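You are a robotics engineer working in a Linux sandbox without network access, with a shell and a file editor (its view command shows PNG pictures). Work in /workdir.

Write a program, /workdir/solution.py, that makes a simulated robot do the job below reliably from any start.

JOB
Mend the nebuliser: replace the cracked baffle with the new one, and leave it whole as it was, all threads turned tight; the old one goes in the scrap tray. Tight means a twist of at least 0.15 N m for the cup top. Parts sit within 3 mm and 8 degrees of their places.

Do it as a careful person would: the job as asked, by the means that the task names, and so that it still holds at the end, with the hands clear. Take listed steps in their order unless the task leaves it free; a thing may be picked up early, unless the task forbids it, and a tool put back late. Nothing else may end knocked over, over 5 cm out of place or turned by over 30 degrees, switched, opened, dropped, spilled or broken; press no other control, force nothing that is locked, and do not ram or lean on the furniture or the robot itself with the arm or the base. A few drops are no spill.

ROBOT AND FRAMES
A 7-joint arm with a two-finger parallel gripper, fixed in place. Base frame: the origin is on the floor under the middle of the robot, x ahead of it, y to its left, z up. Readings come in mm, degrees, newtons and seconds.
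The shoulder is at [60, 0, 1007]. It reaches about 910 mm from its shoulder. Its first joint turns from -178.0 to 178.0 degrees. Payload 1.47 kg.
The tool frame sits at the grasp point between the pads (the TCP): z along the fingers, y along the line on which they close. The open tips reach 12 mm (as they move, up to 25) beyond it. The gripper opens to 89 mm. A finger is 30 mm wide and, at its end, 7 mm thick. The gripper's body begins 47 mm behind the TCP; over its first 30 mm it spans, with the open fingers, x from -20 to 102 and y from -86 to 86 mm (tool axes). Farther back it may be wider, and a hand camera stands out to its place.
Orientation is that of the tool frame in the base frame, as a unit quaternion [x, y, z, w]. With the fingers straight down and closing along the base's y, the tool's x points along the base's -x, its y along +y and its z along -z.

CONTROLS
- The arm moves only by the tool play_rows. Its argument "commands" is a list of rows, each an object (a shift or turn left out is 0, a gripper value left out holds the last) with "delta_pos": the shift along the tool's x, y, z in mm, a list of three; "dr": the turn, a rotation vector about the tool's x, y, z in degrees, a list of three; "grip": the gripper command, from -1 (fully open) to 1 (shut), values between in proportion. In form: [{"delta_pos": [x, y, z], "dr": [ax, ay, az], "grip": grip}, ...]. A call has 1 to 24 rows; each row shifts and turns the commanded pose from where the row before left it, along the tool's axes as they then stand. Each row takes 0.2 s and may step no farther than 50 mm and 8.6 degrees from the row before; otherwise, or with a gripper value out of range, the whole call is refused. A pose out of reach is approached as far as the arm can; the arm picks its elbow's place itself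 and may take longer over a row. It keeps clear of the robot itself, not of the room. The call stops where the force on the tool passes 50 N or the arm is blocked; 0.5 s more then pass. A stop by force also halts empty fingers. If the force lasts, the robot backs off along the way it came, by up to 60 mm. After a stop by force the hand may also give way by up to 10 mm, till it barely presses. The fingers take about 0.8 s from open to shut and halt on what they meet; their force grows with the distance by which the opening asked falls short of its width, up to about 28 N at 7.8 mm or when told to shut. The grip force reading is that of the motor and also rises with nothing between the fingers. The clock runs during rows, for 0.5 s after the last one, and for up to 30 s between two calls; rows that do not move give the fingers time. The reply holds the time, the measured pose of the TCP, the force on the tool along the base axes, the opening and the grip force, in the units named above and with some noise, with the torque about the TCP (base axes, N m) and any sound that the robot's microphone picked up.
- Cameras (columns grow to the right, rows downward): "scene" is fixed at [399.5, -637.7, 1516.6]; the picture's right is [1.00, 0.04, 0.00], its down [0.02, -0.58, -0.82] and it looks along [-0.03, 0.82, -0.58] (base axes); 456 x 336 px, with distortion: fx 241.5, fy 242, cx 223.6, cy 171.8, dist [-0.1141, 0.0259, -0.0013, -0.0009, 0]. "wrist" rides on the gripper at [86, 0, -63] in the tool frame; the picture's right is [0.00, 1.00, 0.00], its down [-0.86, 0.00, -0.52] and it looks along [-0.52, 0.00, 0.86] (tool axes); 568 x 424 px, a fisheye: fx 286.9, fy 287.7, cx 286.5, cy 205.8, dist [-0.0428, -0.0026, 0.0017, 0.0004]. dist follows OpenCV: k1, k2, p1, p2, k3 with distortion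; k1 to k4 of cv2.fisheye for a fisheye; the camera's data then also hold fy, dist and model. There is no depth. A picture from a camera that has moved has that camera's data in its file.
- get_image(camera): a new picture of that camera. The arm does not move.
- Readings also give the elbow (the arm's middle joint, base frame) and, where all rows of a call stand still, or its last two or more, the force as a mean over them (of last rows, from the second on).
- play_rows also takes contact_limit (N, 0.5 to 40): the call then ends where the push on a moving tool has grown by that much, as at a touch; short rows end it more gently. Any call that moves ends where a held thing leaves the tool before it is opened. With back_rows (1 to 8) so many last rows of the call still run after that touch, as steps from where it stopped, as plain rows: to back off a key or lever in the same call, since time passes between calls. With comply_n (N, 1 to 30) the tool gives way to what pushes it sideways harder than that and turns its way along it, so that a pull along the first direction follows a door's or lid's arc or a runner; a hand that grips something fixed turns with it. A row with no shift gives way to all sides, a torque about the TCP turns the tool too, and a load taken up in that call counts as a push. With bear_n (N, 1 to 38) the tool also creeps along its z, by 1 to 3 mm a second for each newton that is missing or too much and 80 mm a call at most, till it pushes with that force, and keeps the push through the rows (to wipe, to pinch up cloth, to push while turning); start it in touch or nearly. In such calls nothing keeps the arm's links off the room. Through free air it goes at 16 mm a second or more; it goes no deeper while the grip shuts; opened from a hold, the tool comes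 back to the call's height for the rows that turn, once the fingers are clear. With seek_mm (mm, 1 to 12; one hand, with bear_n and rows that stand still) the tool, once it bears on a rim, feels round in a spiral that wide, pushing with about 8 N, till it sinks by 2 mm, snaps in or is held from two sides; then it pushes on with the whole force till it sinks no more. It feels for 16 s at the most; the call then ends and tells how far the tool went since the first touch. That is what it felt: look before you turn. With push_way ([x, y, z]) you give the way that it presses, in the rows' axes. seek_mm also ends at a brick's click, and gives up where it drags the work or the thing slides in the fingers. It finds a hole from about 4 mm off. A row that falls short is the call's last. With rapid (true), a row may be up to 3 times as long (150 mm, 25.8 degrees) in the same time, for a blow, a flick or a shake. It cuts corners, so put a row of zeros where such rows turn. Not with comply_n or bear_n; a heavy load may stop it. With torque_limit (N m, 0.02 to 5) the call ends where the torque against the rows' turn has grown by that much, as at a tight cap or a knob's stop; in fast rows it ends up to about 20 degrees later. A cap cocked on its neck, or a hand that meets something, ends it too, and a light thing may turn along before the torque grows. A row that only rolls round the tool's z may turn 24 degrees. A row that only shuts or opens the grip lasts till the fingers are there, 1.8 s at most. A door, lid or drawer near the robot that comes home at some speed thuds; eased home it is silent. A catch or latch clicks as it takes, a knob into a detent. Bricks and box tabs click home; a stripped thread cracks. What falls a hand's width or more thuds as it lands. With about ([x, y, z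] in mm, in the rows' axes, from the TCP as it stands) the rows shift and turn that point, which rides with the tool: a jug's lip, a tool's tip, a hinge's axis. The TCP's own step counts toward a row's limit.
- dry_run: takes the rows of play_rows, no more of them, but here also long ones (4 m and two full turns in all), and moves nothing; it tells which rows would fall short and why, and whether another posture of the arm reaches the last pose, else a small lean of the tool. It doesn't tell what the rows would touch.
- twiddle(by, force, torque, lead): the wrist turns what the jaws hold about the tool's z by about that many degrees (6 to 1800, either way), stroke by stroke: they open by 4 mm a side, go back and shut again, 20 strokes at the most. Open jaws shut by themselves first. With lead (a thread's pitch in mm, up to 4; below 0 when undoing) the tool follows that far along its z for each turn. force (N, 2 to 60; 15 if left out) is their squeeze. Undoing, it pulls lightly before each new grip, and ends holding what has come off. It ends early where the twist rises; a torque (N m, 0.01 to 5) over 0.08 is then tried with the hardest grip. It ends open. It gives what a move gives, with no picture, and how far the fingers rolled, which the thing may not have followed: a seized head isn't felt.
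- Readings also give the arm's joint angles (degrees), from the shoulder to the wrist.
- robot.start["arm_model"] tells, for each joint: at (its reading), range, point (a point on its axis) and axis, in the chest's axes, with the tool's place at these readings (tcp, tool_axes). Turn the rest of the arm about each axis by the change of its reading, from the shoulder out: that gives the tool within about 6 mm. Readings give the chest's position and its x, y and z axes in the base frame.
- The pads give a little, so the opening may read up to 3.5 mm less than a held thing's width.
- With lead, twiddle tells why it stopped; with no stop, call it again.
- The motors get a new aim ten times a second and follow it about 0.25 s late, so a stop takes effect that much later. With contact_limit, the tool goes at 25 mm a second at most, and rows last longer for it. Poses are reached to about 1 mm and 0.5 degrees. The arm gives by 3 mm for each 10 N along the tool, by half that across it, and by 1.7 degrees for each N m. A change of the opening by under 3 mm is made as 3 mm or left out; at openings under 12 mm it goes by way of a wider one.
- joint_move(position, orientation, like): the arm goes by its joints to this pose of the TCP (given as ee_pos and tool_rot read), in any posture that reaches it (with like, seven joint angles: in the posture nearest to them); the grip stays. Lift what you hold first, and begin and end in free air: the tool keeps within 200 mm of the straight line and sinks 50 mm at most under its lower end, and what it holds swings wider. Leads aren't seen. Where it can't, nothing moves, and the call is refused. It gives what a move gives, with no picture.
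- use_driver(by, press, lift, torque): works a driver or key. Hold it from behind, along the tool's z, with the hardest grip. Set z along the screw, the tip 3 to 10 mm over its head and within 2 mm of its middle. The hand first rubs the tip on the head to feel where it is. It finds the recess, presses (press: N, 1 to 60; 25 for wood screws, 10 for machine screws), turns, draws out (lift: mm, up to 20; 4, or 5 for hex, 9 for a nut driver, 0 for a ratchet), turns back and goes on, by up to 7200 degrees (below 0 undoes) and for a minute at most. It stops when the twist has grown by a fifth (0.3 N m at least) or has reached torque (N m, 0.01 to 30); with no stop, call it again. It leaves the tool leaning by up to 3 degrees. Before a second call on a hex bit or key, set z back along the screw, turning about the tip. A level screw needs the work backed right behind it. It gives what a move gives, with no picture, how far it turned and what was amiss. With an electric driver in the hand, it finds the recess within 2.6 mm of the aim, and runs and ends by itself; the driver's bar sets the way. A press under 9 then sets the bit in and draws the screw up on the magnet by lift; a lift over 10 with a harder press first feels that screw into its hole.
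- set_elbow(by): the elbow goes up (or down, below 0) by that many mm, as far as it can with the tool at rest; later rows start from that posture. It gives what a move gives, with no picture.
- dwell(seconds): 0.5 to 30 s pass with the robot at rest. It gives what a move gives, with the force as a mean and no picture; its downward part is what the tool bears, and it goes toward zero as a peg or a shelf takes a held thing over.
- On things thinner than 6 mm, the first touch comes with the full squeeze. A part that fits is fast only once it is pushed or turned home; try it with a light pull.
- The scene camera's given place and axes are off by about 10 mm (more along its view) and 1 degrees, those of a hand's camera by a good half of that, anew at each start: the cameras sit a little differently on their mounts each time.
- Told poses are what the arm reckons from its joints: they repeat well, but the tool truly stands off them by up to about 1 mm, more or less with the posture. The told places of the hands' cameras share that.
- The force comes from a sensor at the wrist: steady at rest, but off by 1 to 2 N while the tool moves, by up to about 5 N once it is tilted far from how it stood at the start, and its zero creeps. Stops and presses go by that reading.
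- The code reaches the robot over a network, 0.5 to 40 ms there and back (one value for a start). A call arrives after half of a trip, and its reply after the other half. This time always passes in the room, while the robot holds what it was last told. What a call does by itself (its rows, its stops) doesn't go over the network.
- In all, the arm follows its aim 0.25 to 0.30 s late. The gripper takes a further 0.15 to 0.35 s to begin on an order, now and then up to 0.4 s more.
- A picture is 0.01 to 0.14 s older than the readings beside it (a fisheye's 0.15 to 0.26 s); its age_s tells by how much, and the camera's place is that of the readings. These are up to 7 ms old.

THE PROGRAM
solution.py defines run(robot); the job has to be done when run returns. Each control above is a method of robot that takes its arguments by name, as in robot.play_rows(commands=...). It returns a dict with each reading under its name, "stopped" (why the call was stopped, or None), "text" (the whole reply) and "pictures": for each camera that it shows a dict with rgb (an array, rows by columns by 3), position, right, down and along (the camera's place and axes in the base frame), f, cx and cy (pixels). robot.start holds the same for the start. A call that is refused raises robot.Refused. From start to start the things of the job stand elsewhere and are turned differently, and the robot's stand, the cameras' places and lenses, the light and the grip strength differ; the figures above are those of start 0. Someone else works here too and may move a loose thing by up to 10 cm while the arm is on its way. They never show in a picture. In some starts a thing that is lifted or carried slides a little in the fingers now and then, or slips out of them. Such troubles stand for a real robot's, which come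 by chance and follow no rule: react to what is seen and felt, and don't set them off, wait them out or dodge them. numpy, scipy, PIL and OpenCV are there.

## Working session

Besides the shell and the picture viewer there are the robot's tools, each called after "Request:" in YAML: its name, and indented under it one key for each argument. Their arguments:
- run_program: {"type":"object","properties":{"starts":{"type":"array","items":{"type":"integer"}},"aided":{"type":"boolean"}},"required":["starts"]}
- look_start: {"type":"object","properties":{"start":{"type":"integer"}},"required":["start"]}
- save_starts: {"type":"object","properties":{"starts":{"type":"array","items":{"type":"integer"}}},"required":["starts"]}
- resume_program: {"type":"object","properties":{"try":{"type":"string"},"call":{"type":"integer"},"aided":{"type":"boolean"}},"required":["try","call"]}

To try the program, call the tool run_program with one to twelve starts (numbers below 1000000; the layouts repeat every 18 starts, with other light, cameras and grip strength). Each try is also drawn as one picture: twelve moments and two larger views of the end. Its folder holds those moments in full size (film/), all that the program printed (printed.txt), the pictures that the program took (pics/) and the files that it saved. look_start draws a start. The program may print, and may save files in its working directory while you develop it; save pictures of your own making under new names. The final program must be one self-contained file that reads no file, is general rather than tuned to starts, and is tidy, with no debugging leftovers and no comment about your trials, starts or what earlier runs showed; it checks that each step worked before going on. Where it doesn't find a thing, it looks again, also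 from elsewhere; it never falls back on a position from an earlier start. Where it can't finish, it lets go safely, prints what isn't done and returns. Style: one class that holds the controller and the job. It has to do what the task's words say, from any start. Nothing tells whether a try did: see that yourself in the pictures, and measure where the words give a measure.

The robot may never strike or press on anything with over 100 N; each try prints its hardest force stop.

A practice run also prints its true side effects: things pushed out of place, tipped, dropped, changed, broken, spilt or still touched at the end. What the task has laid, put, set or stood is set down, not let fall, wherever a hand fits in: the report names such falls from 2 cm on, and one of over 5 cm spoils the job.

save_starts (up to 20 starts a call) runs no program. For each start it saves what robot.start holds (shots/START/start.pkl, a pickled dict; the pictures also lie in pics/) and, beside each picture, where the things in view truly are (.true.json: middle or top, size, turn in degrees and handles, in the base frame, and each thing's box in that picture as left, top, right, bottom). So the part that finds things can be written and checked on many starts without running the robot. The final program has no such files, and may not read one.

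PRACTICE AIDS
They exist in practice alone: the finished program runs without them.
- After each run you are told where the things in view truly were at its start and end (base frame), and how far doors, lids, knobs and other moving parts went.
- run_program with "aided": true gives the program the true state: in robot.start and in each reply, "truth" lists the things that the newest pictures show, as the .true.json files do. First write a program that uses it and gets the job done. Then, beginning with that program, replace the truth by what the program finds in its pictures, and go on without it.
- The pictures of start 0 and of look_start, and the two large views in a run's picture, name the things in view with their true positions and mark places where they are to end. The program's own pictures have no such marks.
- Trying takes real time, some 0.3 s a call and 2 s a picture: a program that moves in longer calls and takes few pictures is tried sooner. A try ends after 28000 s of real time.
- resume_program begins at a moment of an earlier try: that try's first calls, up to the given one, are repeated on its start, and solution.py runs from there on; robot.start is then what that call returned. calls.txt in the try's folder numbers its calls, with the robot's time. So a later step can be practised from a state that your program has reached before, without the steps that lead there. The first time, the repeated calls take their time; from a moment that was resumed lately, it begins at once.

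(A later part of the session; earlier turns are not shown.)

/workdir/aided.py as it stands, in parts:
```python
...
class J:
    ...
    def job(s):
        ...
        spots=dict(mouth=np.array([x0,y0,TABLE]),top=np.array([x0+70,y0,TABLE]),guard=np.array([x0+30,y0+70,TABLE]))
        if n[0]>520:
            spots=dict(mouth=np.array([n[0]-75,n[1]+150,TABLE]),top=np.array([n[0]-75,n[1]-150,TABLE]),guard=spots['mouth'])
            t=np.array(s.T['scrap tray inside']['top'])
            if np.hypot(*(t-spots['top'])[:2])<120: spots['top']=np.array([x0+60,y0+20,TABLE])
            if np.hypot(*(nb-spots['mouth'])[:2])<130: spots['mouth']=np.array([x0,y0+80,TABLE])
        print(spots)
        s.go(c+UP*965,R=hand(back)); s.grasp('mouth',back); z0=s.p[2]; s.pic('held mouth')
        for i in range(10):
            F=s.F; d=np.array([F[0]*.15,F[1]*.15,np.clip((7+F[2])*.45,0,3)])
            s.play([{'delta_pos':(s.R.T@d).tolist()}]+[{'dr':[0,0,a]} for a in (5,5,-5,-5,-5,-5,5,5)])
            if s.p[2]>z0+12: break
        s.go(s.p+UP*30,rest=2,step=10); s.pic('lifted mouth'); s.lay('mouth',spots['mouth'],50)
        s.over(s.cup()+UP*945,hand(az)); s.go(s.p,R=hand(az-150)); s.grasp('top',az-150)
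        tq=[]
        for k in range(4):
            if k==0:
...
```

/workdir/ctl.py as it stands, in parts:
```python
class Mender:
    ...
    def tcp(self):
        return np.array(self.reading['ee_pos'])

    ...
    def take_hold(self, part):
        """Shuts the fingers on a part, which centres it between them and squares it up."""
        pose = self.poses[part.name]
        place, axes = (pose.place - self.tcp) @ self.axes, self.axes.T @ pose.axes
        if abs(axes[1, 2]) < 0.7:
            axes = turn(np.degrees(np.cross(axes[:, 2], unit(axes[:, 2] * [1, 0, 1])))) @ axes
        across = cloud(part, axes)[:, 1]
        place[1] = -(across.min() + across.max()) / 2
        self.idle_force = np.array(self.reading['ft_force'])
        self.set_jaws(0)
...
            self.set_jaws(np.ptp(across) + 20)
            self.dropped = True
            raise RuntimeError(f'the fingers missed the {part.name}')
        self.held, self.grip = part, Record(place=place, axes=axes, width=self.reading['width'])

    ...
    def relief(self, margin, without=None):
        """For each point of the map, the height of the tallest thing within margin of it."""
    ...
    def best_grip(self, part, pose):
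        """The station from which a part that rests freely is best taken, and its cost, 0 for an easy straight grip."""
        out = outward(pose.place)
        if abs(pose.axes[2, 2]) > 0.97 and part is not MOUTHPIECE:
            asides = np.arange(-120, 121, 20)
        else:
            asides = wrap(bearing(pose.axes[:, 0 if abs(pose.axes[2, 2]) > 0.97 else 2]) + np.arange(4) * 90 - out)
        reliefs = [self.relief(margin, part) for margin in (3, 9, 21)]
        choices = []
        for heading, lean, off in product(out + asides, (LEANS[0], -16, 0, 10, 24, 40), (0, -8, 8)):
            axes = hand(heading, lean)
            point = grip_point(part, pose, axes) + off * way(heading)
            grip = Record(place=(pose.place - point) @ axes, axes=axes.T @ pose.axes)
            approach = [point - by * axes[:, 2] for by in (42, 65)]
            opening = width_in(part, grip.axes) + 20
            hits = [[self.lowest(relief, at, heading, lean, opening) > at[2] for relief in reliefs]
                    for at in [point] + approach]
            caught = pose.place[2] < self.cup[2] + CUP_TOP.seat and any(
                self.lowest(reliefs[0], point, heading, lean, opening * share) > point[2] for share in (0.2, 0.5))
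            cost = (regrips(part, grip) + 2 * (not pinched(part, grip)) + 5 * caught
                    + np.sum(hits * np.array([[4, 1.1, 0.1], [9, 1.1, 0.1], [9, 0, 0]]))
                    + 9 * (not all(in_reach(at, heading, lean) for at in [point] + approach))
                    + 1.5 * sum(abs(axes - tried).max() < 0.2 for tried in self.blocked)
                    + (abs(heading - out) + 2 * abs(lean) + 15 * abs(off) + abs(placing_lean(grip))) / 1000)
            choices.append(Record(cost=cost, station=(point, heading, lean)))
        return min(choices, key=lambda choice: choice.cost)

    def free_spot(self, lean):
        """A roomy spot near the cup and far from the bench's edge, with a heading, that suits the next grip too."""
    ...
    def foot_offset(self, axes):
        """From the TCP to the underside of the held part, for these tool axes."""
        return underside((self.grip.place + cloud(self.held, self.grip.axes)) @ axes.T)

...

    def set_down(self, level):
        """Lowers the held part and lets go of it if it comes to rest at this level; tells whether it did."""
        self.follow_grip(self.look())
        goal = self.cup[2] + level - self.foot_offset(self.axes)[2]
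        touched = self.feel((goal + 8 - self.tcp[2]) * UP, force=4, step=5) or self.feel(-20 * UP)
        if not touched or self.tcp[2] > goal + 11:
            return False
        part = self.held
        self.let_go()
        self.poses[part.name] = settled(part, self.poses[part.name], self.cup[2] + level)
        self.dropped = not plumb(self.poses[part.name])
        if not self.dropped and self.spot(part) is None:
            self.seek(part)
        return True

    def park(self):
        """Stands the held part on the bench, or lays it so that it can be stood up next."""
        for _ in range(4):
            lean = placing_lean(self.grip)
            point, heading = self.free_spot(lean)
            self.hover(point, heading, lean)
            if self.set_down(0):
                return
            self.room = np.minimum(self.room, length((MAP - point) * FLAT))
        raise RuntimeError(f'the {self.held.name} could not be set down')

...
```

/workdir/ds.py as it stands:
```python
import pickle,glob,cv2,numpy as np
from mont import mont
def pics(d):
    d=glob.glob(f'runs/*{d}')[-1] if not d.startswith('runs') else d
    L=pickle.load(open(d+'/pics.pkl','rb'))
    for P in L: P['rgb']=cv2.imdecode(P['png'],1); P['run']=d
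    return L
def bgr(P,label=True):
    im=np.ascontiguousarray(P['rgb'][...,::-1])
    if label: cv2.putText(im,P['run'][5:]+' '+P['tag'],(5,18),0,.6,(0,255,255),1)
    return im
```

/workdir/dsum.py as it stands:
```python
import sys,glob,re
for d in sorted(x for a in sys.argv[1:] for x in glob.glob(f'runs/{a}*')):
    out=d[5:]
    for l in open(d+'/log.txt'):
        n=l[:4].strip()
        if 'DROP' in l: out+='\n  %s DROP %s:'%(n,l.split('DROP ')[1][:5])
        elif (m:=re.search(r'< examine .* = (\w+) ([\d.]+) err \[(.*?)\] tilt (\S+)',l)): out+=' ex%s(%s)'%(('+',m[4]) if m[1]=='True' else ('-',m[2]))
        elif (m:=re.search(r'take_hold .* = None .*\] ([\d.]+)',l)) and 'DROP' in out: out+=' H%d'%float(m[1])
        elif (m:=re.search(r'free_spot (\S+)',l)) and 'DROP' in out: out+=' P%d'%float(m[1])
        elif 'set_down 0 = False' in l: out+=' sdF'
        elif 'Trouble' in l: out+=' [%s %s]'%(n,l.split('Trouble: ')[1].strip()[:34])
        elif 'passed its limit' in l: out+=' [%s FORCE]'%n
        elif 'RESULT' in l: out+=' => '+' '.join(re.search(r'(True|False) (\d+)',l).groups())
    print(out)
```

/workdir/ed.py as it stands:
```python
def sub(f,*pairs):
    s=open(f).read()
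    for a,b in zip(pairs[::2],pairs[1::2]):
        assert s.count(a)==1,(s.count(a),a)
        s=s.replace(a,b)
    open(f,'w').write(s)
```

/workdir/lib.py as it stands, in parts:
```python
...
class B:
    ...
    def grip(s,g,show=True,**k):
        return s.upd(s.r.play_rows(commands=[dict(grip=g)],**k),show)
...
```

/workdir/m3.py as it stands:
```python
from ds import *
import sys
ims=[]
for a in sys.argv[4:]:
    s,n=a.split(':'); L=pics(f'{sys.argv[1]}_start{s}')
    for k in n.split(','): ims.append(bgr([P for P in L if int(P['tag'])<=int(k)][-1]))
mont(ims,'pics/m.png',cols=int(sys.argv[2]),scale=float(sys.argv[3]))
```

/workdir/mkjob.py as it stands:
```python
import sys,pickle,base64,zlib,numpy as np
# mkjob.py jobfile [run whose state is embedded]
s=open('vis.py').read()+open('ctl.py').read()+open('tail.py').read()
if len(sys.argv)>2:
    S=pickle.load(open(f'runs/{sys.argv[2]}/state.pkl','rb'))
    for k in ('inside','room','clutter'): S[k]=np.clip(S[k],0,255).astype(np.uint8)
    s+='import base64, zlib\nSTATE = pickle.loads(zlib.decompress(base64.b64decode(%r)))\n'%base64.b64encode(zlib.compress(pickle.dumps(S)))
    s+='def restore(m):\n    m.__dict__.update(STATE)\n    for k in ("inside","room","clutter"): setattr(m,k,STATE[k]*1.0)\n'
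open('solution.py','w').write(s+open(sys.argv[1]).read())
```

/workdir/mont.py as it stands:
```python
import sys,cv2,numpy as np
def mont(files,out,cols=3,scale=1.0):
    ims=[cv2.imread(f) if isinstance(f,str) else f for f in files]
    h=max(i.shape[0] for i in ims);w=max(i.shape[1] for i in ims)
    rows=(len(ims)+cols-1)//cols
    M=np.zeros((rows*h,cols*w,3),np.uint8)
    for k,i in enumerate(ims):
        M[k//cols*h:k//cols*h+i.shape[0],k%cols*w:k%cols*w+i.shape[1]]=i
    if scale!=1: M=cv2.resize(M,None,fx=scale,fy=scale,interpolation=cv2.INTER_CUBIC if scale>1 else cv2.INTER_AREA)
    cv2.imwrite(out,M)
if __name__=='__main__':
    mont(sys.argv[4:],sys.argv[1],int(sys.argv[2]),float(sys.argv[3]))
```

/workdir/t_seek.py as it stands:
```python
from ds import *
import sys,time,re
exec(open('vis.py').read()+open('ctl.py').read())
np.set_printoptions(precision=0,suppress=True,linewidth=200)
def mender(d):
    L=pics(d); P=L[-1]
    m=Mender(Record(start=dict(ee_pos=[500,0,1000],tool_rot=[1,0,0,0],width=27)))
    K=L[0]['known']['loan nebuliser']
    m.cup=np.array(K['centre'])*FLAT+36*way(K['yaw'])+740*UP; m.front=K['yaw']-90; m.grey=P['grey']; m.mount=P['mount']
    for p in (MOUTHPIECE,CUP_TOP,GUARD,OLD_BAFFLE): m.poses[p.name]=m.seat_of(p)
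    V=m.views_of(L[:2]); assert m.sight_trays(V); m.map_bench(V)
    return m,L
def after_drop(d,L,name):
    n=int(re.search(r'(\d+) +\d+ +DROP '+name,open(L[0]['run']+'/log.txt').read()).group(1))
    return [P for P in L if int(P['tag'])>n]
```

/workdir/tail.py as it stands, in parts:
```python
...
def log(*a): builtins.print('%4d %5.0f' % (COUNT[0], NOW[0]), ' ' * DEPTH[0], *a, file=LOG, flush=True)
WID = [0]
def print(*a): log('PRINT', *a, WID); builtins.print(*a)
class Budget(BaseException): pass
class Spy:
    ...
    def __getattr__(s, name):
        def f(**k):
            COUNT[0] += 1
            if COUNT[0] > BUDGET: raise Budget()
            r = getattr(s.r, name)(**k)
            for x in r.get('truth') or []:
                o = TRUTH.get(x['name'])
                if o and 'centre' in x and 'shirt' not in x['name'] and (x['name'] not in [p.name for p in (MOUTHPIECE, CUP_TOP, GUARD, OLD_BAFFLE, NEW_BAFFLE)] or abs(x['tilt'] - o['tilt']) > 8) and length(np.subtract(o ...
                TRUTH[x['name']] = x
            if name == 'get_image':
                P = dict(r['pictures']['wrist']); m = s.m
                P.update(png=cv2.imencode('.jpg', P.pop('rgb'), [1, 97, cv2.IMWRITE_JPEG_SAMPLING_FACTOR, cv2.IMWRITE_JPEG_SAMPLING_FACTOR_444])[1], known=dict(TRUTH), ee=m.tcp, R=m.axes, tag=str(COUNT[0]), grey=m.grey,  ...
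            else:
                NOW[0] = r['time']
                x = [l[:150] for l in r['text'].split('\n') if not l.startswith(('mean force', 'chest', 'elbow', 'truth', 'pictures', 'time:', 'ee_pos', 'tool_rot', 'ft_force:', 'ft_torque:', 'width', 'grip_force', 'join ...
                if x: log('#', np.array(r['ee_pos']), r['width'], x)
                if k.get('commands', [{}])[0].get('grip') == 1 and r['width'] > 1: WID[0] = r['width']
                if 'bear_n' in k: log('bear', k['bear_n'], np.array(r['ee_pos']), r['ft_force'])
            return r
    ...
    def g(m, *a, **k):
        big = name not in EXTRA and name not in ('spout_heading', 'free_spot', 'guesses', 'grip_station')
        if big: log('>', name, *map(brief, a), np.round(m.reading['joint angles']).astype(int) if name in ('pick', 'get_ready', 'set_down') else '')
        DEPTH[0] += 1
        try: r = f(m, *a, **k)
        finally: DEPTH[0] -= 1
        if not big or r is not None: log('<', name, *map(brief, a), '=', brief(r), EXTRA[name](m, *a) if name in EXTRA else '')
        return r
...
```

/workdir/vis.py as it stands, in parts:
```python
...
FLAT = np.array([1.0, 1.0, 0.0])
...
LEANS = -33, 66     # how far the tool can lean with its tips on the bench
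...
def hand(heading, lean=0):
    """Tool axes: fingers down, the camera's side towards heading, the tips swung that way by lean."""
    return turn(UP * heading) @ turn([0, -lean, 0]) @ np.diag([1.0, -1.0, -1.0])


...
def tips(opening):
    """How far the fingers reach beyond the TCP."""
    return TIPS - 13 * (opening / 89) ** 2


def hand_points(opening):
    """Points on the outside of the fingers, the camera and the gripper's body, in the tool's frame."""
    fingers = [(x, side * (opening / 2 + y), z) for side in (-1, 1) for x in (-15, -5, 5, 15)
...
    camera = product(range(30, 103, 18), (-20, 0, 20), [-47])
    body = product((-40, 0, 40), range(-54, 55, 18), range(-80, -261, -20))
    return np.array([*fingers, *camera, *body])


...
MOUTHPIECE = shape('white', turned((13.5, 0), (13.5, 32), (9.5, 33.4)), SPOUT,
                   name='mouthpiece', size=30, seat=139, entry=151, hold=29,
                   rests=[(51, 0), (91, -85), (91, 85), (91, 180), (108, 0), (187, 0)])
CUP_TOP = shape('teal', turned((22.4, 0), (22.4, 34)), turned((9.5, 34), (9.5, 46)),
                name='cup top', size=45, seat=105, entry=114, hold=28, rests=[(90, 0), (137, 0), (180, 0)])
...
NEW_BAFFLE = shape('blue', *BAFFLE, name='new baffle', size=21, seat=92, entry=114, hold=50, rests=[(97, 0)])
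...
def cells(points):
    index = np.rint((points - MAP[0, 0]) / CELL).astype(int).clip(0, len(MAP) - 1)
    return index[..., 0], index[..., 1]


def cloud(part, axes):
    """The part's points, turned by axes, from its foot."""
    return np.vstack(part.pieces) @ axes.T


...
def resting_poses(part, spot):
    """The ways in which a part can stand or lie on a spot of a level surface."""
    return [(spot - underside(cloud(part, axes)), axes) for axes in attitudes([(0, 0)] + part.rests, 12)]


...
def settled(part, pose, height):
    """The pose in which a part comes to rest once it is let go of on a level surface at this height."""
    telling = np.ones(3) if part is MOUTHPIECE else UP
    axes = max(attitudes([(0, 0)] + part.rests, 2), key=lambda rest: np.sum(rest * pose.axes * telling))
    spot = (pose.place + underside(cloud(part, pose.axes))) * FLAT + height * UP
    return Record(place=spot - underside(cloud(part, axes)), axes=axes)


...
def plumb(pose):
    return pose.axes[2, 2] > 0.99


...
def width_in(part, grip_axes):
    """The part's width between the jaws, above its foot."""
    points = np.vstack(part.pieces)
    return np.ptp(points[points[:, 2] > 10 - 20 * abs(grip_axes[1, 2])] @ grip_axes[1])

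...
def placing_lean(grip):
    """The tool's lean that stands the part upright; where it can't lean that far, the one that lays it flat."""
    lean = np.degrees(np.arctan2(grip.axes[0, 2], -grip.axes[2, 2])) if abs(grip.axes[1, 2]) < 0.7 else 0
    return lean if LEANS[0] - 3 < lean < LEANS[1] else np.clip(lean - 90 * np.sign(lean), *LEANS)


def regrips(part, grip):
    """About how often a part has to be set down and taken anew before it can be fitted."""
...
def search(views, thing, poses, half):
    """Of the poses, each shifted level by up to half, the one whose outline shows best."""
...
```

```bash
cd /workdir && python - <<'E'
from ed import sub
sub('ctl.py','opening * share) > point[2] for share','opening * share) > point[2] + 6 for share')
sub('tail.py',"log('PRINT', *a, WID);","log('PRINT', *a, WID, LASTFEEL);","WID = [0]\n","WID = [0]; LASTFEEL = [0]\n","                if 'bear_n' in k:","                if k.get('contact_limit') == 6: LASTFEEL[:] = r['ee_pos'], r['ft_force'], r['ft_torque']\n                if 'bear_n' in k:")
sub('j_drop2.py',"*a, WID)","*a, WID, LASTFEEL)")
E
grep -h -B1 "in the way" runs/028*/log.txt runs/027_start{58,62,64}/log.txt| grep grip_station | cut -c1-100; grep -h -E "^(79|80|81) " runs/028_start56/calls.txt; ls runs/028_start56 | head; 
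cat > t_plan.py <<'E'
exec(open('t_seek.py').read())
rng=np.random.default_rng(1)
for d in ('028_start56','028_start66','028_start59'):
  m,L=mender(d)
  for part in (MOUTHPIECE,CUP_TOP,NEW_BAFFLE):
    out=[]; keep=m.poses[part.name]
    for i in range(7):
        R=m.relief(3,part)
        while True:
            spot=m.cup+rng.uniform(-200,200,3)*FLAT; P=resting_poses(part,spot)[30:]; pl,ax=P[rng.integers(len(P))]
            if m.inside[cells(spot)]>40 and R[cells(pl+cloud(part,ax))].max()==0: break
        pose=Record(place=pl,axes=ax); s=''
        for k in range(6):
            m.poses[part.name]=pose; m.held=None; g=m.best_grip(part,pose); pt,h,l=g.station; A=hand(h,l)
            m.grip=Record(place=(pose.place-pt)@A,axes=A.T@pose.axes); m.grip.width=width_in(part,m.grip.axes)
            s+='%.0f:%.1f '%(l,g.cost-regrips(part,m.grip))
            if not regrips(part,m.grip): break
            m.held=part; m.reading.update(ee_pos=pt,tool_rot=Rotation.from_matrix(A).as_quat(),width=m.grip.width)
            l=placing_lean(m.grip); sp,h=m.free_spot(l); A=hand(h,l)
            pose=settled(part,Record(place=sp-m.foot_offset(A)+A@m.grip.place,axes=A@m.grip.axes),740)
        out.append(s)
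    m.held=None; m.poses[part.name]=keep
    print(part.name,'| '.join(out))
E
timeout 560 python t_plan.py
```

```text
  78   157   < grip_station mouthpiece = [[ 443.5 -308.1  771.1],15.0,-33] 
  99   201   < grip_station mouthpiece = [[ 439.1 -309.6  770.5],14.8,-16] 
 171   512   < grip_station mouthpiece = [[ 396.2 -144.   771.6],4.0,0] 
 198   567   < grip_station mouthpiece = [[ 410.9 -122.6  771.5],-22.0,-33] 
79 165.5 s play_rows
80 169.3 s play_rows
81 171.9 s play_rows
calls.txt
film
film.png
log.txt
pics
pics.pkl
printed.txt
solution.py
state.pkl
mouthpiece 0:0.1 0:0.0 0:0.0 0:0.0 0:0.0 0:0.0 | -33:2.4 -33:0.3 0:0.1 | 40:3.4 0:0.0 -33:0.2 0:0.1 | -33:1.5 -33:0.2 0:0.0 | -33:0.2 -33:0.3 0:0.1 | -33:0.3 0:0.1 | -33:0.4 0:0.1 
cup top -33:0.2 -33:0.3 0:0.0 | -33:0.2 0:0.0 | 0:0.1 -33:0.3 0:0.0 | -33:0.3 -33:0.3 0:0.0 | -33:0.2 0:0.0 | 24:0.2 -33:0.2 0:0.0 | -33:0.2 0:0.0 -33:0.2 0:0.0 
new baffle 0:0.2 -33:0.2 0:0.0 | -16:0.1 -33:0.2 0:0.0 | 0:0.0 -33:0.2 0:0.0 | -33:0.3 0:0.0 | -33:2.4 -33:0.3 0:0.0 | 0:0.1 -33:0.2 0:0.0 | -33:0.2 0:0.0 
mouthpiece -16:0.1 0:0.1 0:0.1 0:0.1 0:0.1 0:0.1 | -33:0.2 0:0.0 | 0:0.0 -33:0.2 0:0.0 | 0:0.0 -33:0.2 0:0.1 | -33:5.5 -33:0.2 0:0.0 | 0:0.0 -33:0.3 0:0.0 | 0:0.0 -33:0.2 0:0.1 
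cup top -33:0.2 0:0.0 -33:0.2 0:0.0 | -33:0.1 0:0.0 -33:0.2 0:0.0 | 0:0.2 -33:0.2 0:0.0 | -33:0.2 0:0.0 -33:0.2 0:0.0 | 0:0.1 -33:0.2 0:0.0 | 24:0.2 -33:0.2 0:0.0 | 40:0.1 -33:0.2 0:0.0 
new baffle 10:1.4 -33:0.2 0:0.0 | 0:0.1 -33:0.2 0:0.0 | -33:0.3 0:0.0 | 0:0.0 -33:0.3 0:0.0 | -16:5.6 -33:0.2 0:0.0 | -16:0.2 -33:0.3 0:0.0 | -33:0.3 0:0.0 
mouthpiece 0:0.1 0:0.1 0:0.1 0:0.1 0:0.1 0:0.1 | 40:1.4 0:0.0 -33:0.2 0:0.1 | 0:0.0 -33:0.2 0:0.1 | 24:0.1 -33:0.2 0:0.0 | 0:0.1 0:0.1 0:0.1 0:0.1 0:0.1 0:0.1 | 0:0.1 0:0.1 0:0.1 0:0.1 0:0.1 0:0.1 | 0:0.1 -33:0.2 0:0.1 
cup top -33:0.4 0:0.0 -33:0.3 0:0.0 | 0:0.0 -33:0.3 0:0.0 | -16:0.1 0:0.0 -33:0.3 0:0.0 | 0:0.0 -33:0.3 0:0.0 | 10:0.0 -33:0.3 0:0.0 | -33:0.4 0:0.0 | -33:0.3 0:0.0 -33:0.3 0:0.0 
new baffle 0:0.0 -33:0.2 0:0.0 | -33:0.2 0:0.0 | 10:0.1 -33:0.3 0:0.0 | -33:9.3 0:0.0 | -16:9.2 -33:0.4 0:0.0 | 0:0.2 -33:0.2 0:0.0 | -33:0.4 0:0.0 
```

```bash
cd /workdir && python - <<'E'
from ds import *
import glob
ims=[cv2.imread(f) for f in sorted(glob.glob('runs/028_start56/film/*'))]
print(sorted(glob.glob('runs/028_start56/film/*'))[-6:],ims[0].shape)
E
python m3.py 028 4 .75 56:78,99 66:172,199
```

```text
['runs/028_start56/film/06_100s.png', 'runs/028_start56/film/07_128s.png', 'runs/028_start56/film/08_145s.png', 'runs/028_start56/film/09_175s.png', 'runs/028_start56/film/10_198s.png', 'runs/028_start56/film/11_231s.png'] (400, 640, 3)
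```

View /workdir/pics/m.png

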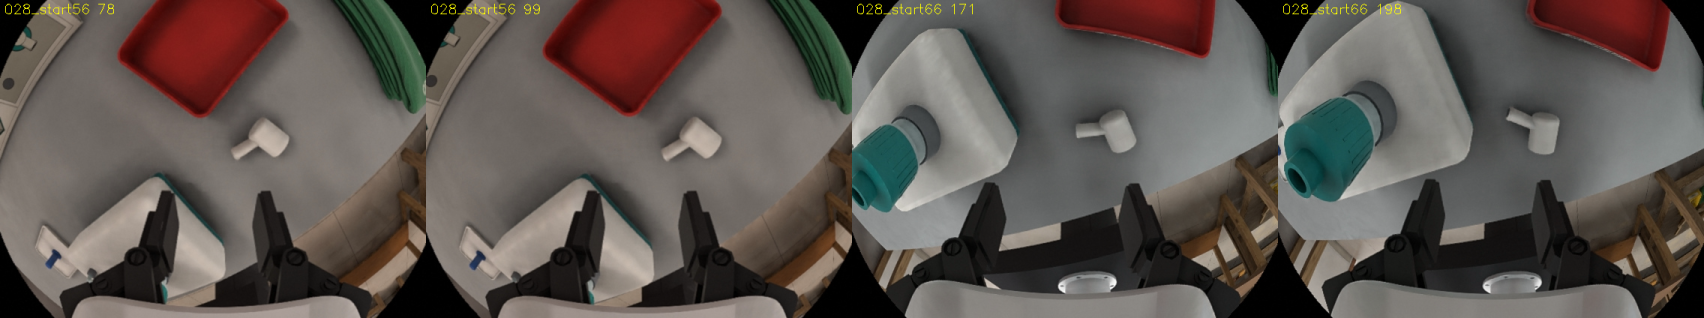

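```bash
cd /workdir && python - <<'E'
from ed import sub
sub('vis.py','''    return lean if LEANS[0] - 3 < lean < LEANS[1] else np.clip(lean - 90 * np.sign(lean), *LEANS)''',
'''    return np.clip(lean if LEANS[0] - 12 < lean < LEANS[1] + 12 else lean - 90 * np.sign(lean), *LEANS)''',
'''    fingers = [(x, side * (opening / 2 + y), z) for side in (-1, 1) for x in (-15, -5, 5, 15)
               for y, z in ((0, tips(opening)), (7, tips(opening)), (14, 0), (28, -22), (44, -42))]
''','''    profile = (0, 0), (7, 0), (14, 20), (21, 31), (28, 42), (36, 50), (44, 58), (50, 66)
    fingers = [(x, side * (opening / 2 + thickness), tips(opening) - back)
               for side in (-1, 1) for x in (-15, -5, 5, 15) for thickness, back in profile]
''','camera = product(range(30, 103, 18), (-20, 0, 20), [-47])','camera = product(range(30, 103, 9), range(-20, 21, 10), [-47])')
sub('ctl.py',"if not -7.5 < self.reading['width'] - width_in(part, axes) < 10:","width = width_in(part, axes)\n        if not (width - 5 if plumb(pose) else 12) < self.reading['width'] < width + 10:",
'''    def set_down(self, level):
        """Lowers the held part and lets go of it if it comes to rest at this level; tells whether it did."""''',
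'''    def set_down(self, level, leeway=11):
        """Lowers the held part and lets go of it if it comes to rest about at this level; tells whether it did."""''',
'self.tcp[2] > goal + 11:','self.tcp[2] > goal + leeway:',
'''        for _ in range(4):
            lean = placing_lean(self.grip)''','''        for leeway in (9, 12, 25):
            lean = placing_lean(self.grip)''','if self.set_down(0):','if self.set_down(0, leeway):')
sub('dsum.py',"'set_down 0 = False' in l","re.search('set_down.*False',l)")
sub('t_plan.py','(MOUTHPIECE,CUP_TOP,NEW_BAFFLE)','(MOUTHPIECE,)','range(7)','range(10)')
E
timeout 560 python t_plan.py; python t_map.py 020 026 | cut -c1-150;  python mkjob.py j_drop2.py && python -c "import solution"
```

```text
mouthpiece 10:0.3 -33:0.2 0:0.0 0:0.1 | -33:2.4 -16:0.2 0:0.2 | 40:3.4 -16:0.2 0:0.2 | -33:1.5 -16:0.2 0:0.0 | -33:0.2 -16:0.1 0:0.1 | -33:0.3 0:0.1 | -16:0.1 0:0.2 | -16:0.2 0:0.2 | 10:0.1 0:0.0 | 0:0.1 -16:0.1 0:0.0 
mouthpiece 0:0.2 -16:0.1 0:0.0 | -33:0.2 -16:0.1 0:0.1 | 10:5.4 0:0.1 0:0.1 0:0.1 0:0.1 0:0.1 | -16:0.2 0:0.1 | 24:0.2 0:0.0 -33:0.5 0:0.0 0:0.1 | 0:0.0 -16:0.2 0:0.1 | 24:0.4 0:0.0 | -33:0.3 -16:0.1 0:0.1 | -16:0.3 0:0.1 | 0:0.1 -33:0.2 0:0.0 0:0.1 
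mouthpiece 0:0.1 -33:0.2 10:0.0 0:0.1 | -16:0.1 0:0.1 | 0:0.1 -16:0.2 0:0.1 | 0:0.0 -16:0.2 0:0.1 | 0:0.1 0:0.0 0:0.1 | 0:0.0 -16:0.3 0:0.1 | -33:1.5 0:0.1 0:0.1 | -16:0.2 0:0.1 | -16:0.3 0:0.1 | 0:0.0 0:0.1 0:0.1 0:0.1 0:0.1 0:0.1 
026_start54 0.62 [(0, 138, 147, 0), (0, 211, 129, 90), (0, 212, 93, 0)] [0.1, 0.06, 0.0, 0.0] 2.9s
026_start55 0.86 [(0, 156, 138, 30), (0, 215, 138, 90), (0, 151, 105, 30)] [0.03, 0.04, 0.0, 0.0] 3.0s
020_start20 0.94 [(0, 135, 135, 30), (0, 188, 150, 90), (0, 148, 120, 0)] [0.13, 0.0, 0.0, 0.0] 3.0s
020_start3 0.67 [(0, 201, 144, -30), (0, 162, 114, 90), (0, 236, 111, 0)] [0.03, 0.02, 0.0, 0.0] 2.8s
020_start24 0.73 [(0, 212, 144, -60), (0, 154, 111, 90), (0, 171, 91, -30)] [0.06, 0.04, 0.0, 0.0] 2.8s
020_start27 0.90 [(0, 138, 126, -30), (0, 216, 144, 90), (0, 192, 151, -90)] [0.13, 0.02, 0.02, 0.0] 2.8s
020_start29 0.91 [(0, 156, 165, 30), (0, 173, 147, 90), (0, 151, 129, 0)] [0.03, 0.0, 0.0, 0.0] 2.9s
026_start48 0.75 [(0, 156, 129, -29), (0, 211, 129, 90), (0, 131, 94, 0)] [0.03, 0.04, 0.0, 0.0] 2.9s
026_start49 0.90 [(0, 192, 135, 60), (0, 164, 96, 90), (0, 256, 117, 60)] [0.06, 0.02, 0.0, 0.0] 2.8s
026_start50 0.84 [(0, 159, 144, 30), (0, 150, 126, 0), (0, 134, 126, -30)] [0.13, 0.0, 0.02, 0.0] 3.0s
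020_start33 0.89 [(0, 154, 117, 0), (0, 203, 132, 90), (0, 214, 117, 30)] [0.1, 0.02, 0.02, 0.0] 3.0s
026_start51 0.96 [(0, 143, 135, -30), (0, 203, 132, 90), (0, 163, 99, -30)] [0.03, 0.08, 0.0, 0.0] 2.9s
026_start52 0.79 [(0, 207, 141, 30), (0, 160, 108, 90), (0, 214, 126, 60)] [0.13, 0.04, 0.0, 0.0] 2.8s
026_start53 0.89 [(0, 160, 138, 0), (0, 195, 135, 90), (0, 213, 136, 0)] [0.0, 0.0, 0.0, 0.0] 2.7s
```

```bash
cd /workdir && ls && wc -l vis.py ctl.py tail.py && cat vis.py
```

```text
aided.py
ctl.py
ds.py
dsum.py
e1.py
e2.py
e3.py
ed.py
j_drop.py
j_drop2.py
j_seek.py
lib.py
log.txt
m1.py
m2.py
m3.py
mkjob.py
mont.py
mounts.pkl
old
pics
runs
shots
solution.py
start0
summ.py
t0.py
t1.py
t2.py
t3.py
t4.py
t5.py
t6.py
t_ex.py
t_guess.py
t_map.py
t_plan.py
t_seek.py
t_sight.py
t_tray.py
tail.py
tv.py
vis.py
vis_old.py
vz.py
  423 vis.py
  881 ctl.py
   81 tail.py
 1385 total
"""Mends the nebuliser: takes it apart, scraps the cracked baffle and builds it up again with the new one.

Things are found in the hand camera's pictures, first by colour and then by fitting their outlines.
Lengths are in mm, angles in degrees. A part's frame stands in the middle of its foot, z along its axis.
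"""
from contextlib import suppress
from itertools import product
from types import SimpleNamespace as Record

import cv2
import numpy as np
from scipy import ndimage
from scipy.spatial import ConvexHull
from scipy.spatial.transform import Rotation

UP = np.array([0.0, 0.0, 1.0])
FLAT = np.array([1.0, 1.0, 0.0])
SHOULDER = np.array([60.0, 0.0, 1007.0])
SPAN = 630          # how far the wrist gets from the shoulder
TIPS = 25           # how far the shut fingers reach beyond the TCP
CRUISE = 210        # height over the bench at which the empty hand travels
OVERVIEWS = 385, 470, 330    # how far ahead the tool stands to look over the bench
CLEARANCE = 15      # kept between a carried part and what lies under it
LEANS = -33, 66     # how far the tool can lean with its tips on the bench
STROKE = 280        # how far the wrist rolls between two grips
PITCH = 3           # of the cup's thread
FREE_RUN = 660      # the cup top runs loose for more than this before it seats
TIGHT = 0.35        # N m


# Geometry

def turn(vector):
    return Rotation.from_rotvec(vector, degrees=True).as_matrix()


def way(heading):
    return turn(UP * heading)[:, 0]


def bearing(vector):
    return np.degrees(np.arctan2(vector[1], vector[0]))


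def wrap(angle):
    return (angle + 180) % 360 - 180


def length(vectors):
    return np.linalg.norm(vectors, axis=-1)


def unit(vectors):
    return vectors / length(vectors)[..., None]


def hand(heading, lean=0):
    """Tool axes: fingers down, the camera's side towards heading, the tips swung that way by lean."""
    return turn(UP * heading) @ turn([0, -lean, 0]) @ np.diag([1.0, -1.0, -1.0])


def outward(point):
    """The heading from the shoulder to a point; the wrist can roll about 150 degrees either way from it."""
    return bearing(point - SHOULDER)


def span(point, heading, lean):
    """How far the wrist is from the shoulder."""
    fingers = hand(heading, lean)[:, 2]
    to_wrist = point - 247 * fingers - SHOULDER
    return length(to_wrist - 76 * unit(to_wrist - fingers * (to_wrist @ fingers)))


def in_reach(point, heading, lean):
    return (160 + 2.5 * max(lean, 0) < span(point, heading, lean) < SPAN
            and abs(heading - outward(point)) < 140 - max(2 * lean, -0.7 * lean))


def tips(opening):
    """How far the fingers reach beyond the TCP."""
    return TIPS - 13 * (opening / 89) ** 2


def hand_points(opening):
    """Points on the outside of the fingers, the camera and the gripper's body, in the tool's frame."""
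    profile = (0, 0), (7, 0), (14, 20), (21, 31), (28, 42), (36, 50), (44, 58), (50, 66)
    fingers = [(x, side * (opening / 2 + thickness), tips(opening) - back)
               for side in (-1, 1) for x in (-15, -5, 5, 15) for thickness, back in profile]
    camera = product(range(30, 103, 9), range(-20, 21, 10), [-47])
    body = product((-40, 0, 40), range(-54, 55, 18), range(-80, -261, -20))
    return np.array([*fingers, *camera, *body])


def grid(middle, half, cell):
    """A level square of points round middle."""
    ticks = np.arange(-half, half + cell / 2, cell)
    return middle + np.stack(np.meshgrid(ticks, ticks, [0.0], indexing='ij'), -1)[:, :, 0]


def turned(*profile):
    """Points on a convex solid of revolution, given as (radius, height) pairs."""
    rings = [profile[-1]]
    for low, high in zip(profile, profile[1:]):
        rings.extend(np.linspace(low, high, int(np.ceil((high[1] - low[1]) / 2)), endpoint=False))
    angles = np.radians(np.arange(0, 360, 6))
    return np.array([(r * np.cos(a), r * np.sin(a), z) for r, z in rings for a in angles])


def rectangle(half_x, half_y, z):
    """Points round a level rectangle, without its corners."""
    return np.array([*product(range(8 - half_x, half_x - 7, 3), (-half_y, half_y), [z]),
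                     *product((-half_x, half_x), range(8 - half_y, half_y - 7, 3), [z])], float)


def disc(radius):
    return cv2.getStructuringElement(cv2.MORPH_ELLIPSE, (2 * round(radius) + 1,) * 2)


# The things of the job

def shape(colour, *pieces, covers=(), hidden_below=-1, **facts):
    """A thing made of convex pieces. covers are pieces of other things that hide some of it."""
    return Record(colour=colour, pieces=list(pieces), covers=list(covers), hidden_below=hidden_below, **facts)


# Hue, its tolerance and saturation.
COLOURS = dict(teal=(179, 22, 0.75), orange=(17, 13, 0.66), yellow=(43, 17, 0.55), blue=(221, 24, 0.52),
               red=(0, 12, 0.75))
# seat: height of the fitted part's foot over the bench. hold: height of the TCP over that foot.
# entry: height at which the foot meets what it goes on or into. rests: the tilts and rolls in which it can lie.
BAFFLE = turned((7.3, 3), (7.3, 40)), turned((11.8, 0), (11.8, 3))
SPOUT = turned((8.6, 8), (10, 37)) * [0.57, 1, 1] @ turn([0, 74.6, 0]).T + 24.2 * UP
MOUTHPIECE = shape('white', turned((13.5, 0), (13.5, 32), (9.5, 33.4)), SPOUT,
                   name='mouthpiece', size=30, seat=139, entry=151, hold=29,
                   rests=[(51, 0), (91, -85), (91, 85), (91, 180), (108, 0), (187, 0)])
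CUP_TOP = shape('teal', turned((22.4, 0), (22.4, 34)), turned((9.5, 34), (9.5, 46)),
                name='cup top', size=45, seat=105, entry=114, hold=28, rests=[(90, 0), (137, 0), (180, 0)])
GUARD = shape('orange', turned((11.4, 0), (11.4, 37)),
              name='spray guard', size=27, seat=95, entry=132, hold=47, rests=[(90, 0)])
OLD_BAFFLE = shape('yellow', *BAFFLE, name='cracked baffle', size=21, seat=92, entry=114, hold=50, rests=[(97, 0)])
NEW_BAFFLE = shape('blue', *BAFFLE, name='new baffle', size=21, seat=92, entry=114, hold=50, rests=[(97, 0)])
TRAY_FLOOR, TRAY_RIM = 4, 30
TRAY = shape('red', np.vstack([rectangle(70, 55, TRAY_RIM), rectangle(67, 52, 0)]),
             name='scrap tray', size=120, rests=[])
THINGS = MOUTHPIECE, CUP_TOP, GUARD, OLD_BAFFLE, NEW_BAFFLE, TRAY
DOME = 172.6        # height of the fitted mouthpiece's top over the bench
SPOUT_HOLE = shape('dark', turned((7.5, 0)) * [0.52, 1, 1] @ turn([0, 75, 0]).T + [36.1, 0, 34.1])
# The nebuliser's frame lies on the bench under the cup, x towards its front.
CASE = Record(middle=np.array([0, -36]), half=np.array([65, 90]), height=70)
NEBULISER = shape('white', np.array([*product(range(-65, 66, 2), range(-126, 55, 2), [CASE.height])]),
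                  turned((21, CASE.height), (21, CUP_TOP.entry)), np.linspace((0, 0, 90), (-25, -100, 88), 40))
BUTTON_PLACE = np.array([27, -89, CASE.height])
BUTTON = shape('dark', turned((13.2, 0)))
OPEN_CUP = shape('dark', turned((15.2, CUP_TOP.entry)))
CLOSED_CUP = shape('teal', CUP_TOP.pieces[0] + CUP_TOP.seat * UP,
                   covers=[piece + MOUTHPIECE.seat * UP for piece in MOUTHPIECE.pieces])
# How far a fit may shift a thing along the base's axes and turn it about them.
SLIDING = (30, 30, 0, 0, 0, 0)
RESTING = (30, 30, 0, 0, 0, 10)
FLOATING = (30, 30, 30, 0, 0, 0)
LYING = (30, 30, 10, 0, 0, 10)
TUMBLING = (30, 30, 30, 15, 15, 15)
# The bench is mapped on these points.
CELL = 3
MAP = grid(np.array([600, 0, 0]), 690, CELL)


def cells(points):
    index = np.rint((points - MAP[0, 0]) / CELL).astype(int).clip(0, len(MAP) - 1)
    return index[..., 0], index[..., 1]


def cloud(part, axes):
    """The part's points, turned by axes, from its foot."""
    return np.vstack(part.pieces) @ axes.T


def underside(points):
    """The point under the middle of the points, level with the lowest."""
    return points.mean(0) * FLAT + points.min(0) * UP


def attitudes(tilts_and_rolls, step):
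    return [turn(UP * heading) @ turn([0, tilt, 0]) @ turn(UP * roll)
            for tilt, roll in tilts_and_rolls for heading in range(0, 360, step)]


def resting_poses(part, spot):
    """The ways in which a part can stand or lie on a spot of a level surface."""
    return [(spot - underside(cloud(part, axes)), axes) for axes in attitudes([(0, 0)] + part.rests, 12)]


def propped_poses(part, middle):
    """The ways in which a part can be caught on something."""
    tilts = range(10, 100 if part is GUARD else 180, 20)
    rolls = range(0, 360, 45) if part is MOUTHPIECE else [0]
    return [(middle - cloud(part, axes).mean(0), axes) for axes in attitudes(product(tilts, rolls), 24)]


def settled(part, pose, height):
    """The pose in which a part comes to rest once it is let go of on a level surface at this height."""
    telling = np.ones(3) if part is MOUTHPIECE else UP
    axes = max(attitudes([(0, 0)] + part.rests, 2), key=lambda rest: np.sum(rest * pose.axes * telling))
    spot = (pose.place + underside(cloud(part, pose.axes))) * FLAT + height * UP
    return Record(place=spot - underside(cloud(part, axes)), axes=axes)


def upright(pose):
    return pose.axes[2, 2] > 0.7


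def plumb(pose):
    return pose.axes[2, 2] > 0.99


# Grips: a grip is the pose of a part in the tool's frame.

def width_in(part, grip_axes):
    """The part's width between the jaws, above its foot."""
    points = np.vstack(part.pieces)
    return np.ptp(points[points[:, 2] > 10 - 20 * abs(grip_axes[1, 2])] @ grip_axes[1])


def grip_point(part, pose, axes):
    """Where the TCP has to be for the pads to close on the part with their tips clear of the ground."""
    straight = axes[:, 2] @ pose.axes[:, 2] < -0.7
    point = pose.place + (part.hold - 17 if straight else 22) * pose.axes[:, 2] - 17 * axes[:, 2]
    points = pose.place + cloud(part, pose.axes) - point
    across = points @ axes[:, 1]
    lift = points[:, 2].min() + 2.5 - tips(width_in(part, axes.T @ pose.axes)) * axes[2, 2] + 15 * abs(axes[2, 0])
    return point + axes[:, 1] * (across.min() + across.max()) / 2 + max(lift, 0) * UP


def pinched(part, grip):
    """Whether the pads cover the part where it is widest."""
    points = grip.place + cloud(part, grip.axes)
    across = points[(abs(points[:, 0]) < 13) & (points[:, 2] < TIPS - 6), 1]
    return across.max(initial=0) - across.min(initial=0) > width_in(part, grip.axes) - 1


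def placing_lean(grip):
    """The tool's lean that stands the part upright; where it can't lean that far, the one that lays it flat."""
    lean = np.degrees(np.arctan2(grip.axes[0, 2], -grip.axes[2, 2])) if abs(grip.axes[1, 2]) < 0.7 else 0
    return np.clip(lean if LEANS[0] - 12 < lean < LEANS[1] + 12 else lean - 90 * np.sign(lean), *LEANS)


def regrips(part, grip):
    """About how often a part has to be set down and taken anew before it can be fitted."""
    if (abs(grip.place[2] - part.hold - 1) < 5 and abs(grip.place[0]) < 4 and grip.axes[2, 2] < -0.998
            and (part is not MOUTHPIECE or grip.axes[0, 0] < -0.95)):
        return 0
    placed = Record(axes=hand(0, placing_lean(grip)) @ grip.axes)
    return 1 if upright(placed) else 2 + 2 * abs(placed.axes[2, 2]) + abs(placed.axes[2, 0]) * (part is MOUTHPIECE)


# Pictures

def make_view(picture, grey, mount):
    """A hand camera's picture with colours relative to the bench's grey."""
    view = Record(rgb=cv2.GaussianBlur((picture['rgb'] / grey).astype(np.float32), (0, 0), 0.7), tints={},
                  told_eye=np.array(picture['position'], float),
                  told_axes=np.column_stack([picture['right'], picture['down'], picture['along']]),
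                  focal=np.array([picture['f'], picture['fy']]), centre=np.array([picture['cx'], picture['cy']]),
                  lens=np.poly1d([*picture['dist'][::-1], 1]))
    return remount(view, mount)


def remount(view, mount):
    """Corrects the camera's told place by mount: a shift and a turn in the camera's own axes."""
    view.eye = view.told_eye + view.told_axes @ mount[:3]
    view.axes = view.told_axes @ turn(mount[3:])
    return view


def project(view, points):
    ray = (points - view.eye) @ view.axes
    aside = length(ray[..., :2]) + 1e-9
    angle = np.minimum(np.arctan2(aside, ray[..., 2]), 1.5)
    return view.centre + view.focal * ray[..., :2] * (angle * view.lens(angle ** 2) / aside)[..., None]


def sample(view, image, points):
    """What image shows at a table of points (rows by columns by 3) of the base frame."""
    return cv2.remap(image, project(view, points).astype(np.float32), None, cv2.INTER_LINEAR)


def tint(view, colour):
    """How strongly each pixel has this colour, about 0 to 1."""
    if colour not in view.tints:
        r, g, b = cv2.split(view.rgb)
        x, y = r - (g + b) / 2, (g - b) * 0.866
        chroma = np.hypot(x, y) * 1.5 / (view.rgb.max(-1) + 0.5)
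        hue, tolerance, saturation = COLOURS[colour]
        off = wrap(np.degrees(np.arctan2(y, x)) - hue) / tolerance
        view.tints[colour] = chroma / saturation * np.clip(1 - off ** 4, 0, 1)
    return view.tints[colour]


def shows(view, colour, points):
    """How clearly a view shows this colour on a grid of points. Of white only small spots count."""
    if colour in COLOURS:
        return 1.0 * (sample(view, tint(view, colour), points) > 0.3)
    light, cell = sample(view, view.rgb, points).min(-1), length(points[1, 0] - points[0, 0])
    round_about = np.maximum(cv2.morphologyEx(light, cv2.MORPH_OPEN, disc(27 / cell)), 0.85)
    return cv2.morphologyEx(np.clip((light / round_about - 1.15) * 8, 0, 1), cv2.MORPH_CLOSE, disc(12 / cell))


def patches(views, colour, points, size, weight=1):
    """The patches of a colour on a grid, best first; share tells how much of a square of this size they fill."""
    count = round(size / length(points[1, 0] - points[0, 0]))
    in_all = weight * np.min([shows(view, colour, points) for view in views], 0)
    share = ndimage.gaussian_filter(ndimage.uniform_filter(in_all, count, mode='constant'), count / 5)
    peaks = (share > 0.12) & (share == ndimage.maximum_filter(share, 2 * count))
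    return sorted((Record(place=place, share=value) for place, value in zip(points[peaks], share[peaks])),
                  key=lambda patch: -patch.share)


def distinct(found):
    """The places of patches, best first, without those that lie by a better one."""
    places = []
    for patch in sorted(found, key=lambda patch: -patch.share):
        if all(length((patch.place - other) * [1, 1, 0.5]) > 30 for other in places):
            places.append(patch.place)
    return places


def bare(view, points):
    """Where a grid of points is evenly of the bench's grey."""
    rgb = cv2.GaussianBlur(sample(view, view.rgb, points), (0, 0), 0.7)
    light = rgb.mean(-1)
    roughness = cv2.morphologyEx(rgb, cv2.MORPH_GRADIENT, np.ones((3, 3))).max(-1)
    even = (roughness < 0.075 * light) & (np.ptp(rgb, axis=-1) < 0.1 * light) & (light > 0.45) & (light < 1.45)
    return ndimage.binary_opening(ndimage.median_filter(even, 3), iterations=3)


def outline(view, thing, place, axes):
    """The points of a thing that lie on its outline in this view, and their outward normals."""
    clouds = [place + piece @ axes.T for piece in thing.pieces + thing.covers]
    ahead = unit(clouds[0].mean(0) - view.eye)
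    side = unit(np.cross(view.axes[:, 1], ahead))
    frame = np.column_stack([side, np.cross(ahead, side), ahead])
    rays = [(points - view.eye) @ frame for points in clouds]
    hulls = [ConvexHull(ray[:, :2] / ray[:, 2:]).equations for ray in rays]
    points, normals = [], []
    for i in range(len(thing.pieces)):
        gaps = rays[i] @ hulls[i].T
        keep = (gaps.max(1) > -0.025) & (thing.pieces[i][:, 2] > thing.hidden_below)
        for hull in hulls[:i] + hulls[i + 1:]:
            keep[keep] = (rays[i][keep] @ hull.T).max(1) > 0.8
        points.append(clouds[i][keep])
        normals.append(unit(hulls[i][gaps[keep].argmax(1)]) @ frame.T)
    return np.concatenate(points), np.concatenate(normals)


def contrast(view, colour, inner, outer):
    """How much pairs of points look like the inside and the outside of an edge; over 1 is a clear one."""
    inside, outside = sample(view, view.rgb, inner), sample(view, view.rgb, outer)
    if colour in COLOURS:
        drop = sample(view, tint(view, colour), inner) - sample(view, tint(view, colour), outer)
        return np.sqrt(np.maximum(drop, 0) * length(outside - inside)) / 0.1
    step = (outside - inside) / (inside + outside + 0.5)
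    return step.mean(-1) / 0.04 if colour == 'dark' else length(step) / 0.03


def search(views, thing, poses, half):
    """Of the poses, each shifted level by up to half, the one whose outline shows best."""
    shifts = grid(np.zeros(3), half, 1.5).reshape(-1, 1, 3)
    found = []
    for place, axes in poses:
        score = 0
        for view in views:
            points, normals = (values[::2] for values in outline(view, thing, place, axes))
            edge = contrast(view, thing.colour, points - normals + shifts, points + normals + shifts)
            score = score + (edge / (abs(edge) + 2)).mean(1)
        found.append((score.max(), place + shifts[score.argmax(), 0], axes))
    return max(found, key=lambda item: item[0])[1:]


def edges(view, colour, points, normals, reach):
    """How far along each normal the picture's edge lies, and how clear it is (0 to 1)."""
    steps = np.arange(-reach, reach + 0.1, 0.2)
    half = max(0.5, 1.1 * length(points[0] - view.eye) / view.focal[0])
    inner, outer = (points[:, None] + normals[:, None] * (steps + side)[:, None] for side in (-half, half))
    edge = contrast(view, colour, inner, outer)
    best = (edge * (1 - 0.4 * (steps / reach) ** 2)).argmax(1)
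    peak = edge[np.arange(len(best)), best]
    crest = np.maximum(edge - 0.7 * peak[:, None], 1e-9) * (abs(steps - steps[best, None]) < 2 * half)
    return crest @ steps / crest.sum(1), np.clip(peak - 0.5, 0, 1)


def fit(views, thing, place, axes, slack, reach=3, mount=None):
    """Moves a thing's outline onto the edges in the views.

    slack tells how far it may be off along and about the base's axes. Given a mount, the camera's is
    fitted too. The result's match is the share of the outline that was found.
    """
    spread = np.r_[slack, np.zeros(6) if mount is None else (5, 5, 8, 0.6, 0.6, 0.6)] + 1e-4
    total = np.zeros(12)
    for band in (reach, max(2, reach / 2), 2, 1.5, 2):
        rows, found = [], []
        for view in views:
            points, normals = outline(view, thing, place, axes)
            rows.append(np.hstack([normals, np.radians(np.cross(points - place, normals)), -normals @ view.axes,
                                   np.radians(np.cross(normals, points - view.eye)) @ view.axes]))
            found.append(edges(view, thing.colour, points, normals, band))
        rows, (offsets, weights) = np.vstack(rows), np.hstack(found)
        step = np.zeros(12)
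        for share in (1, 0.5, 0.3, 0.2, 0.2):
            trust = weights / (1 + ((offsets - rows @ step) / (share * band)) ** 2)
            step = np.linalg.solve(rows.T * trust @ rows + np.diag(spread ** -2.0),
                                   rows.T @ (trust * offsets) - total / spread ** 2)
        total += step
        place, axes = place + step[:3], turn(step[3:6]) @ axes
        if mount is not None:
            mount = mount + step[6:]
            views = [remount(view, mount) for view in views]
    return Record(place=place, axes=axes, mount=mount, match=np.mean(weights * (abs(offsets - rows @ step) < 0.8)))


def recognise(views, thing, poses, half, slack):
    return fit(views, thing, *search(views, thing, poses, half), slack)
```

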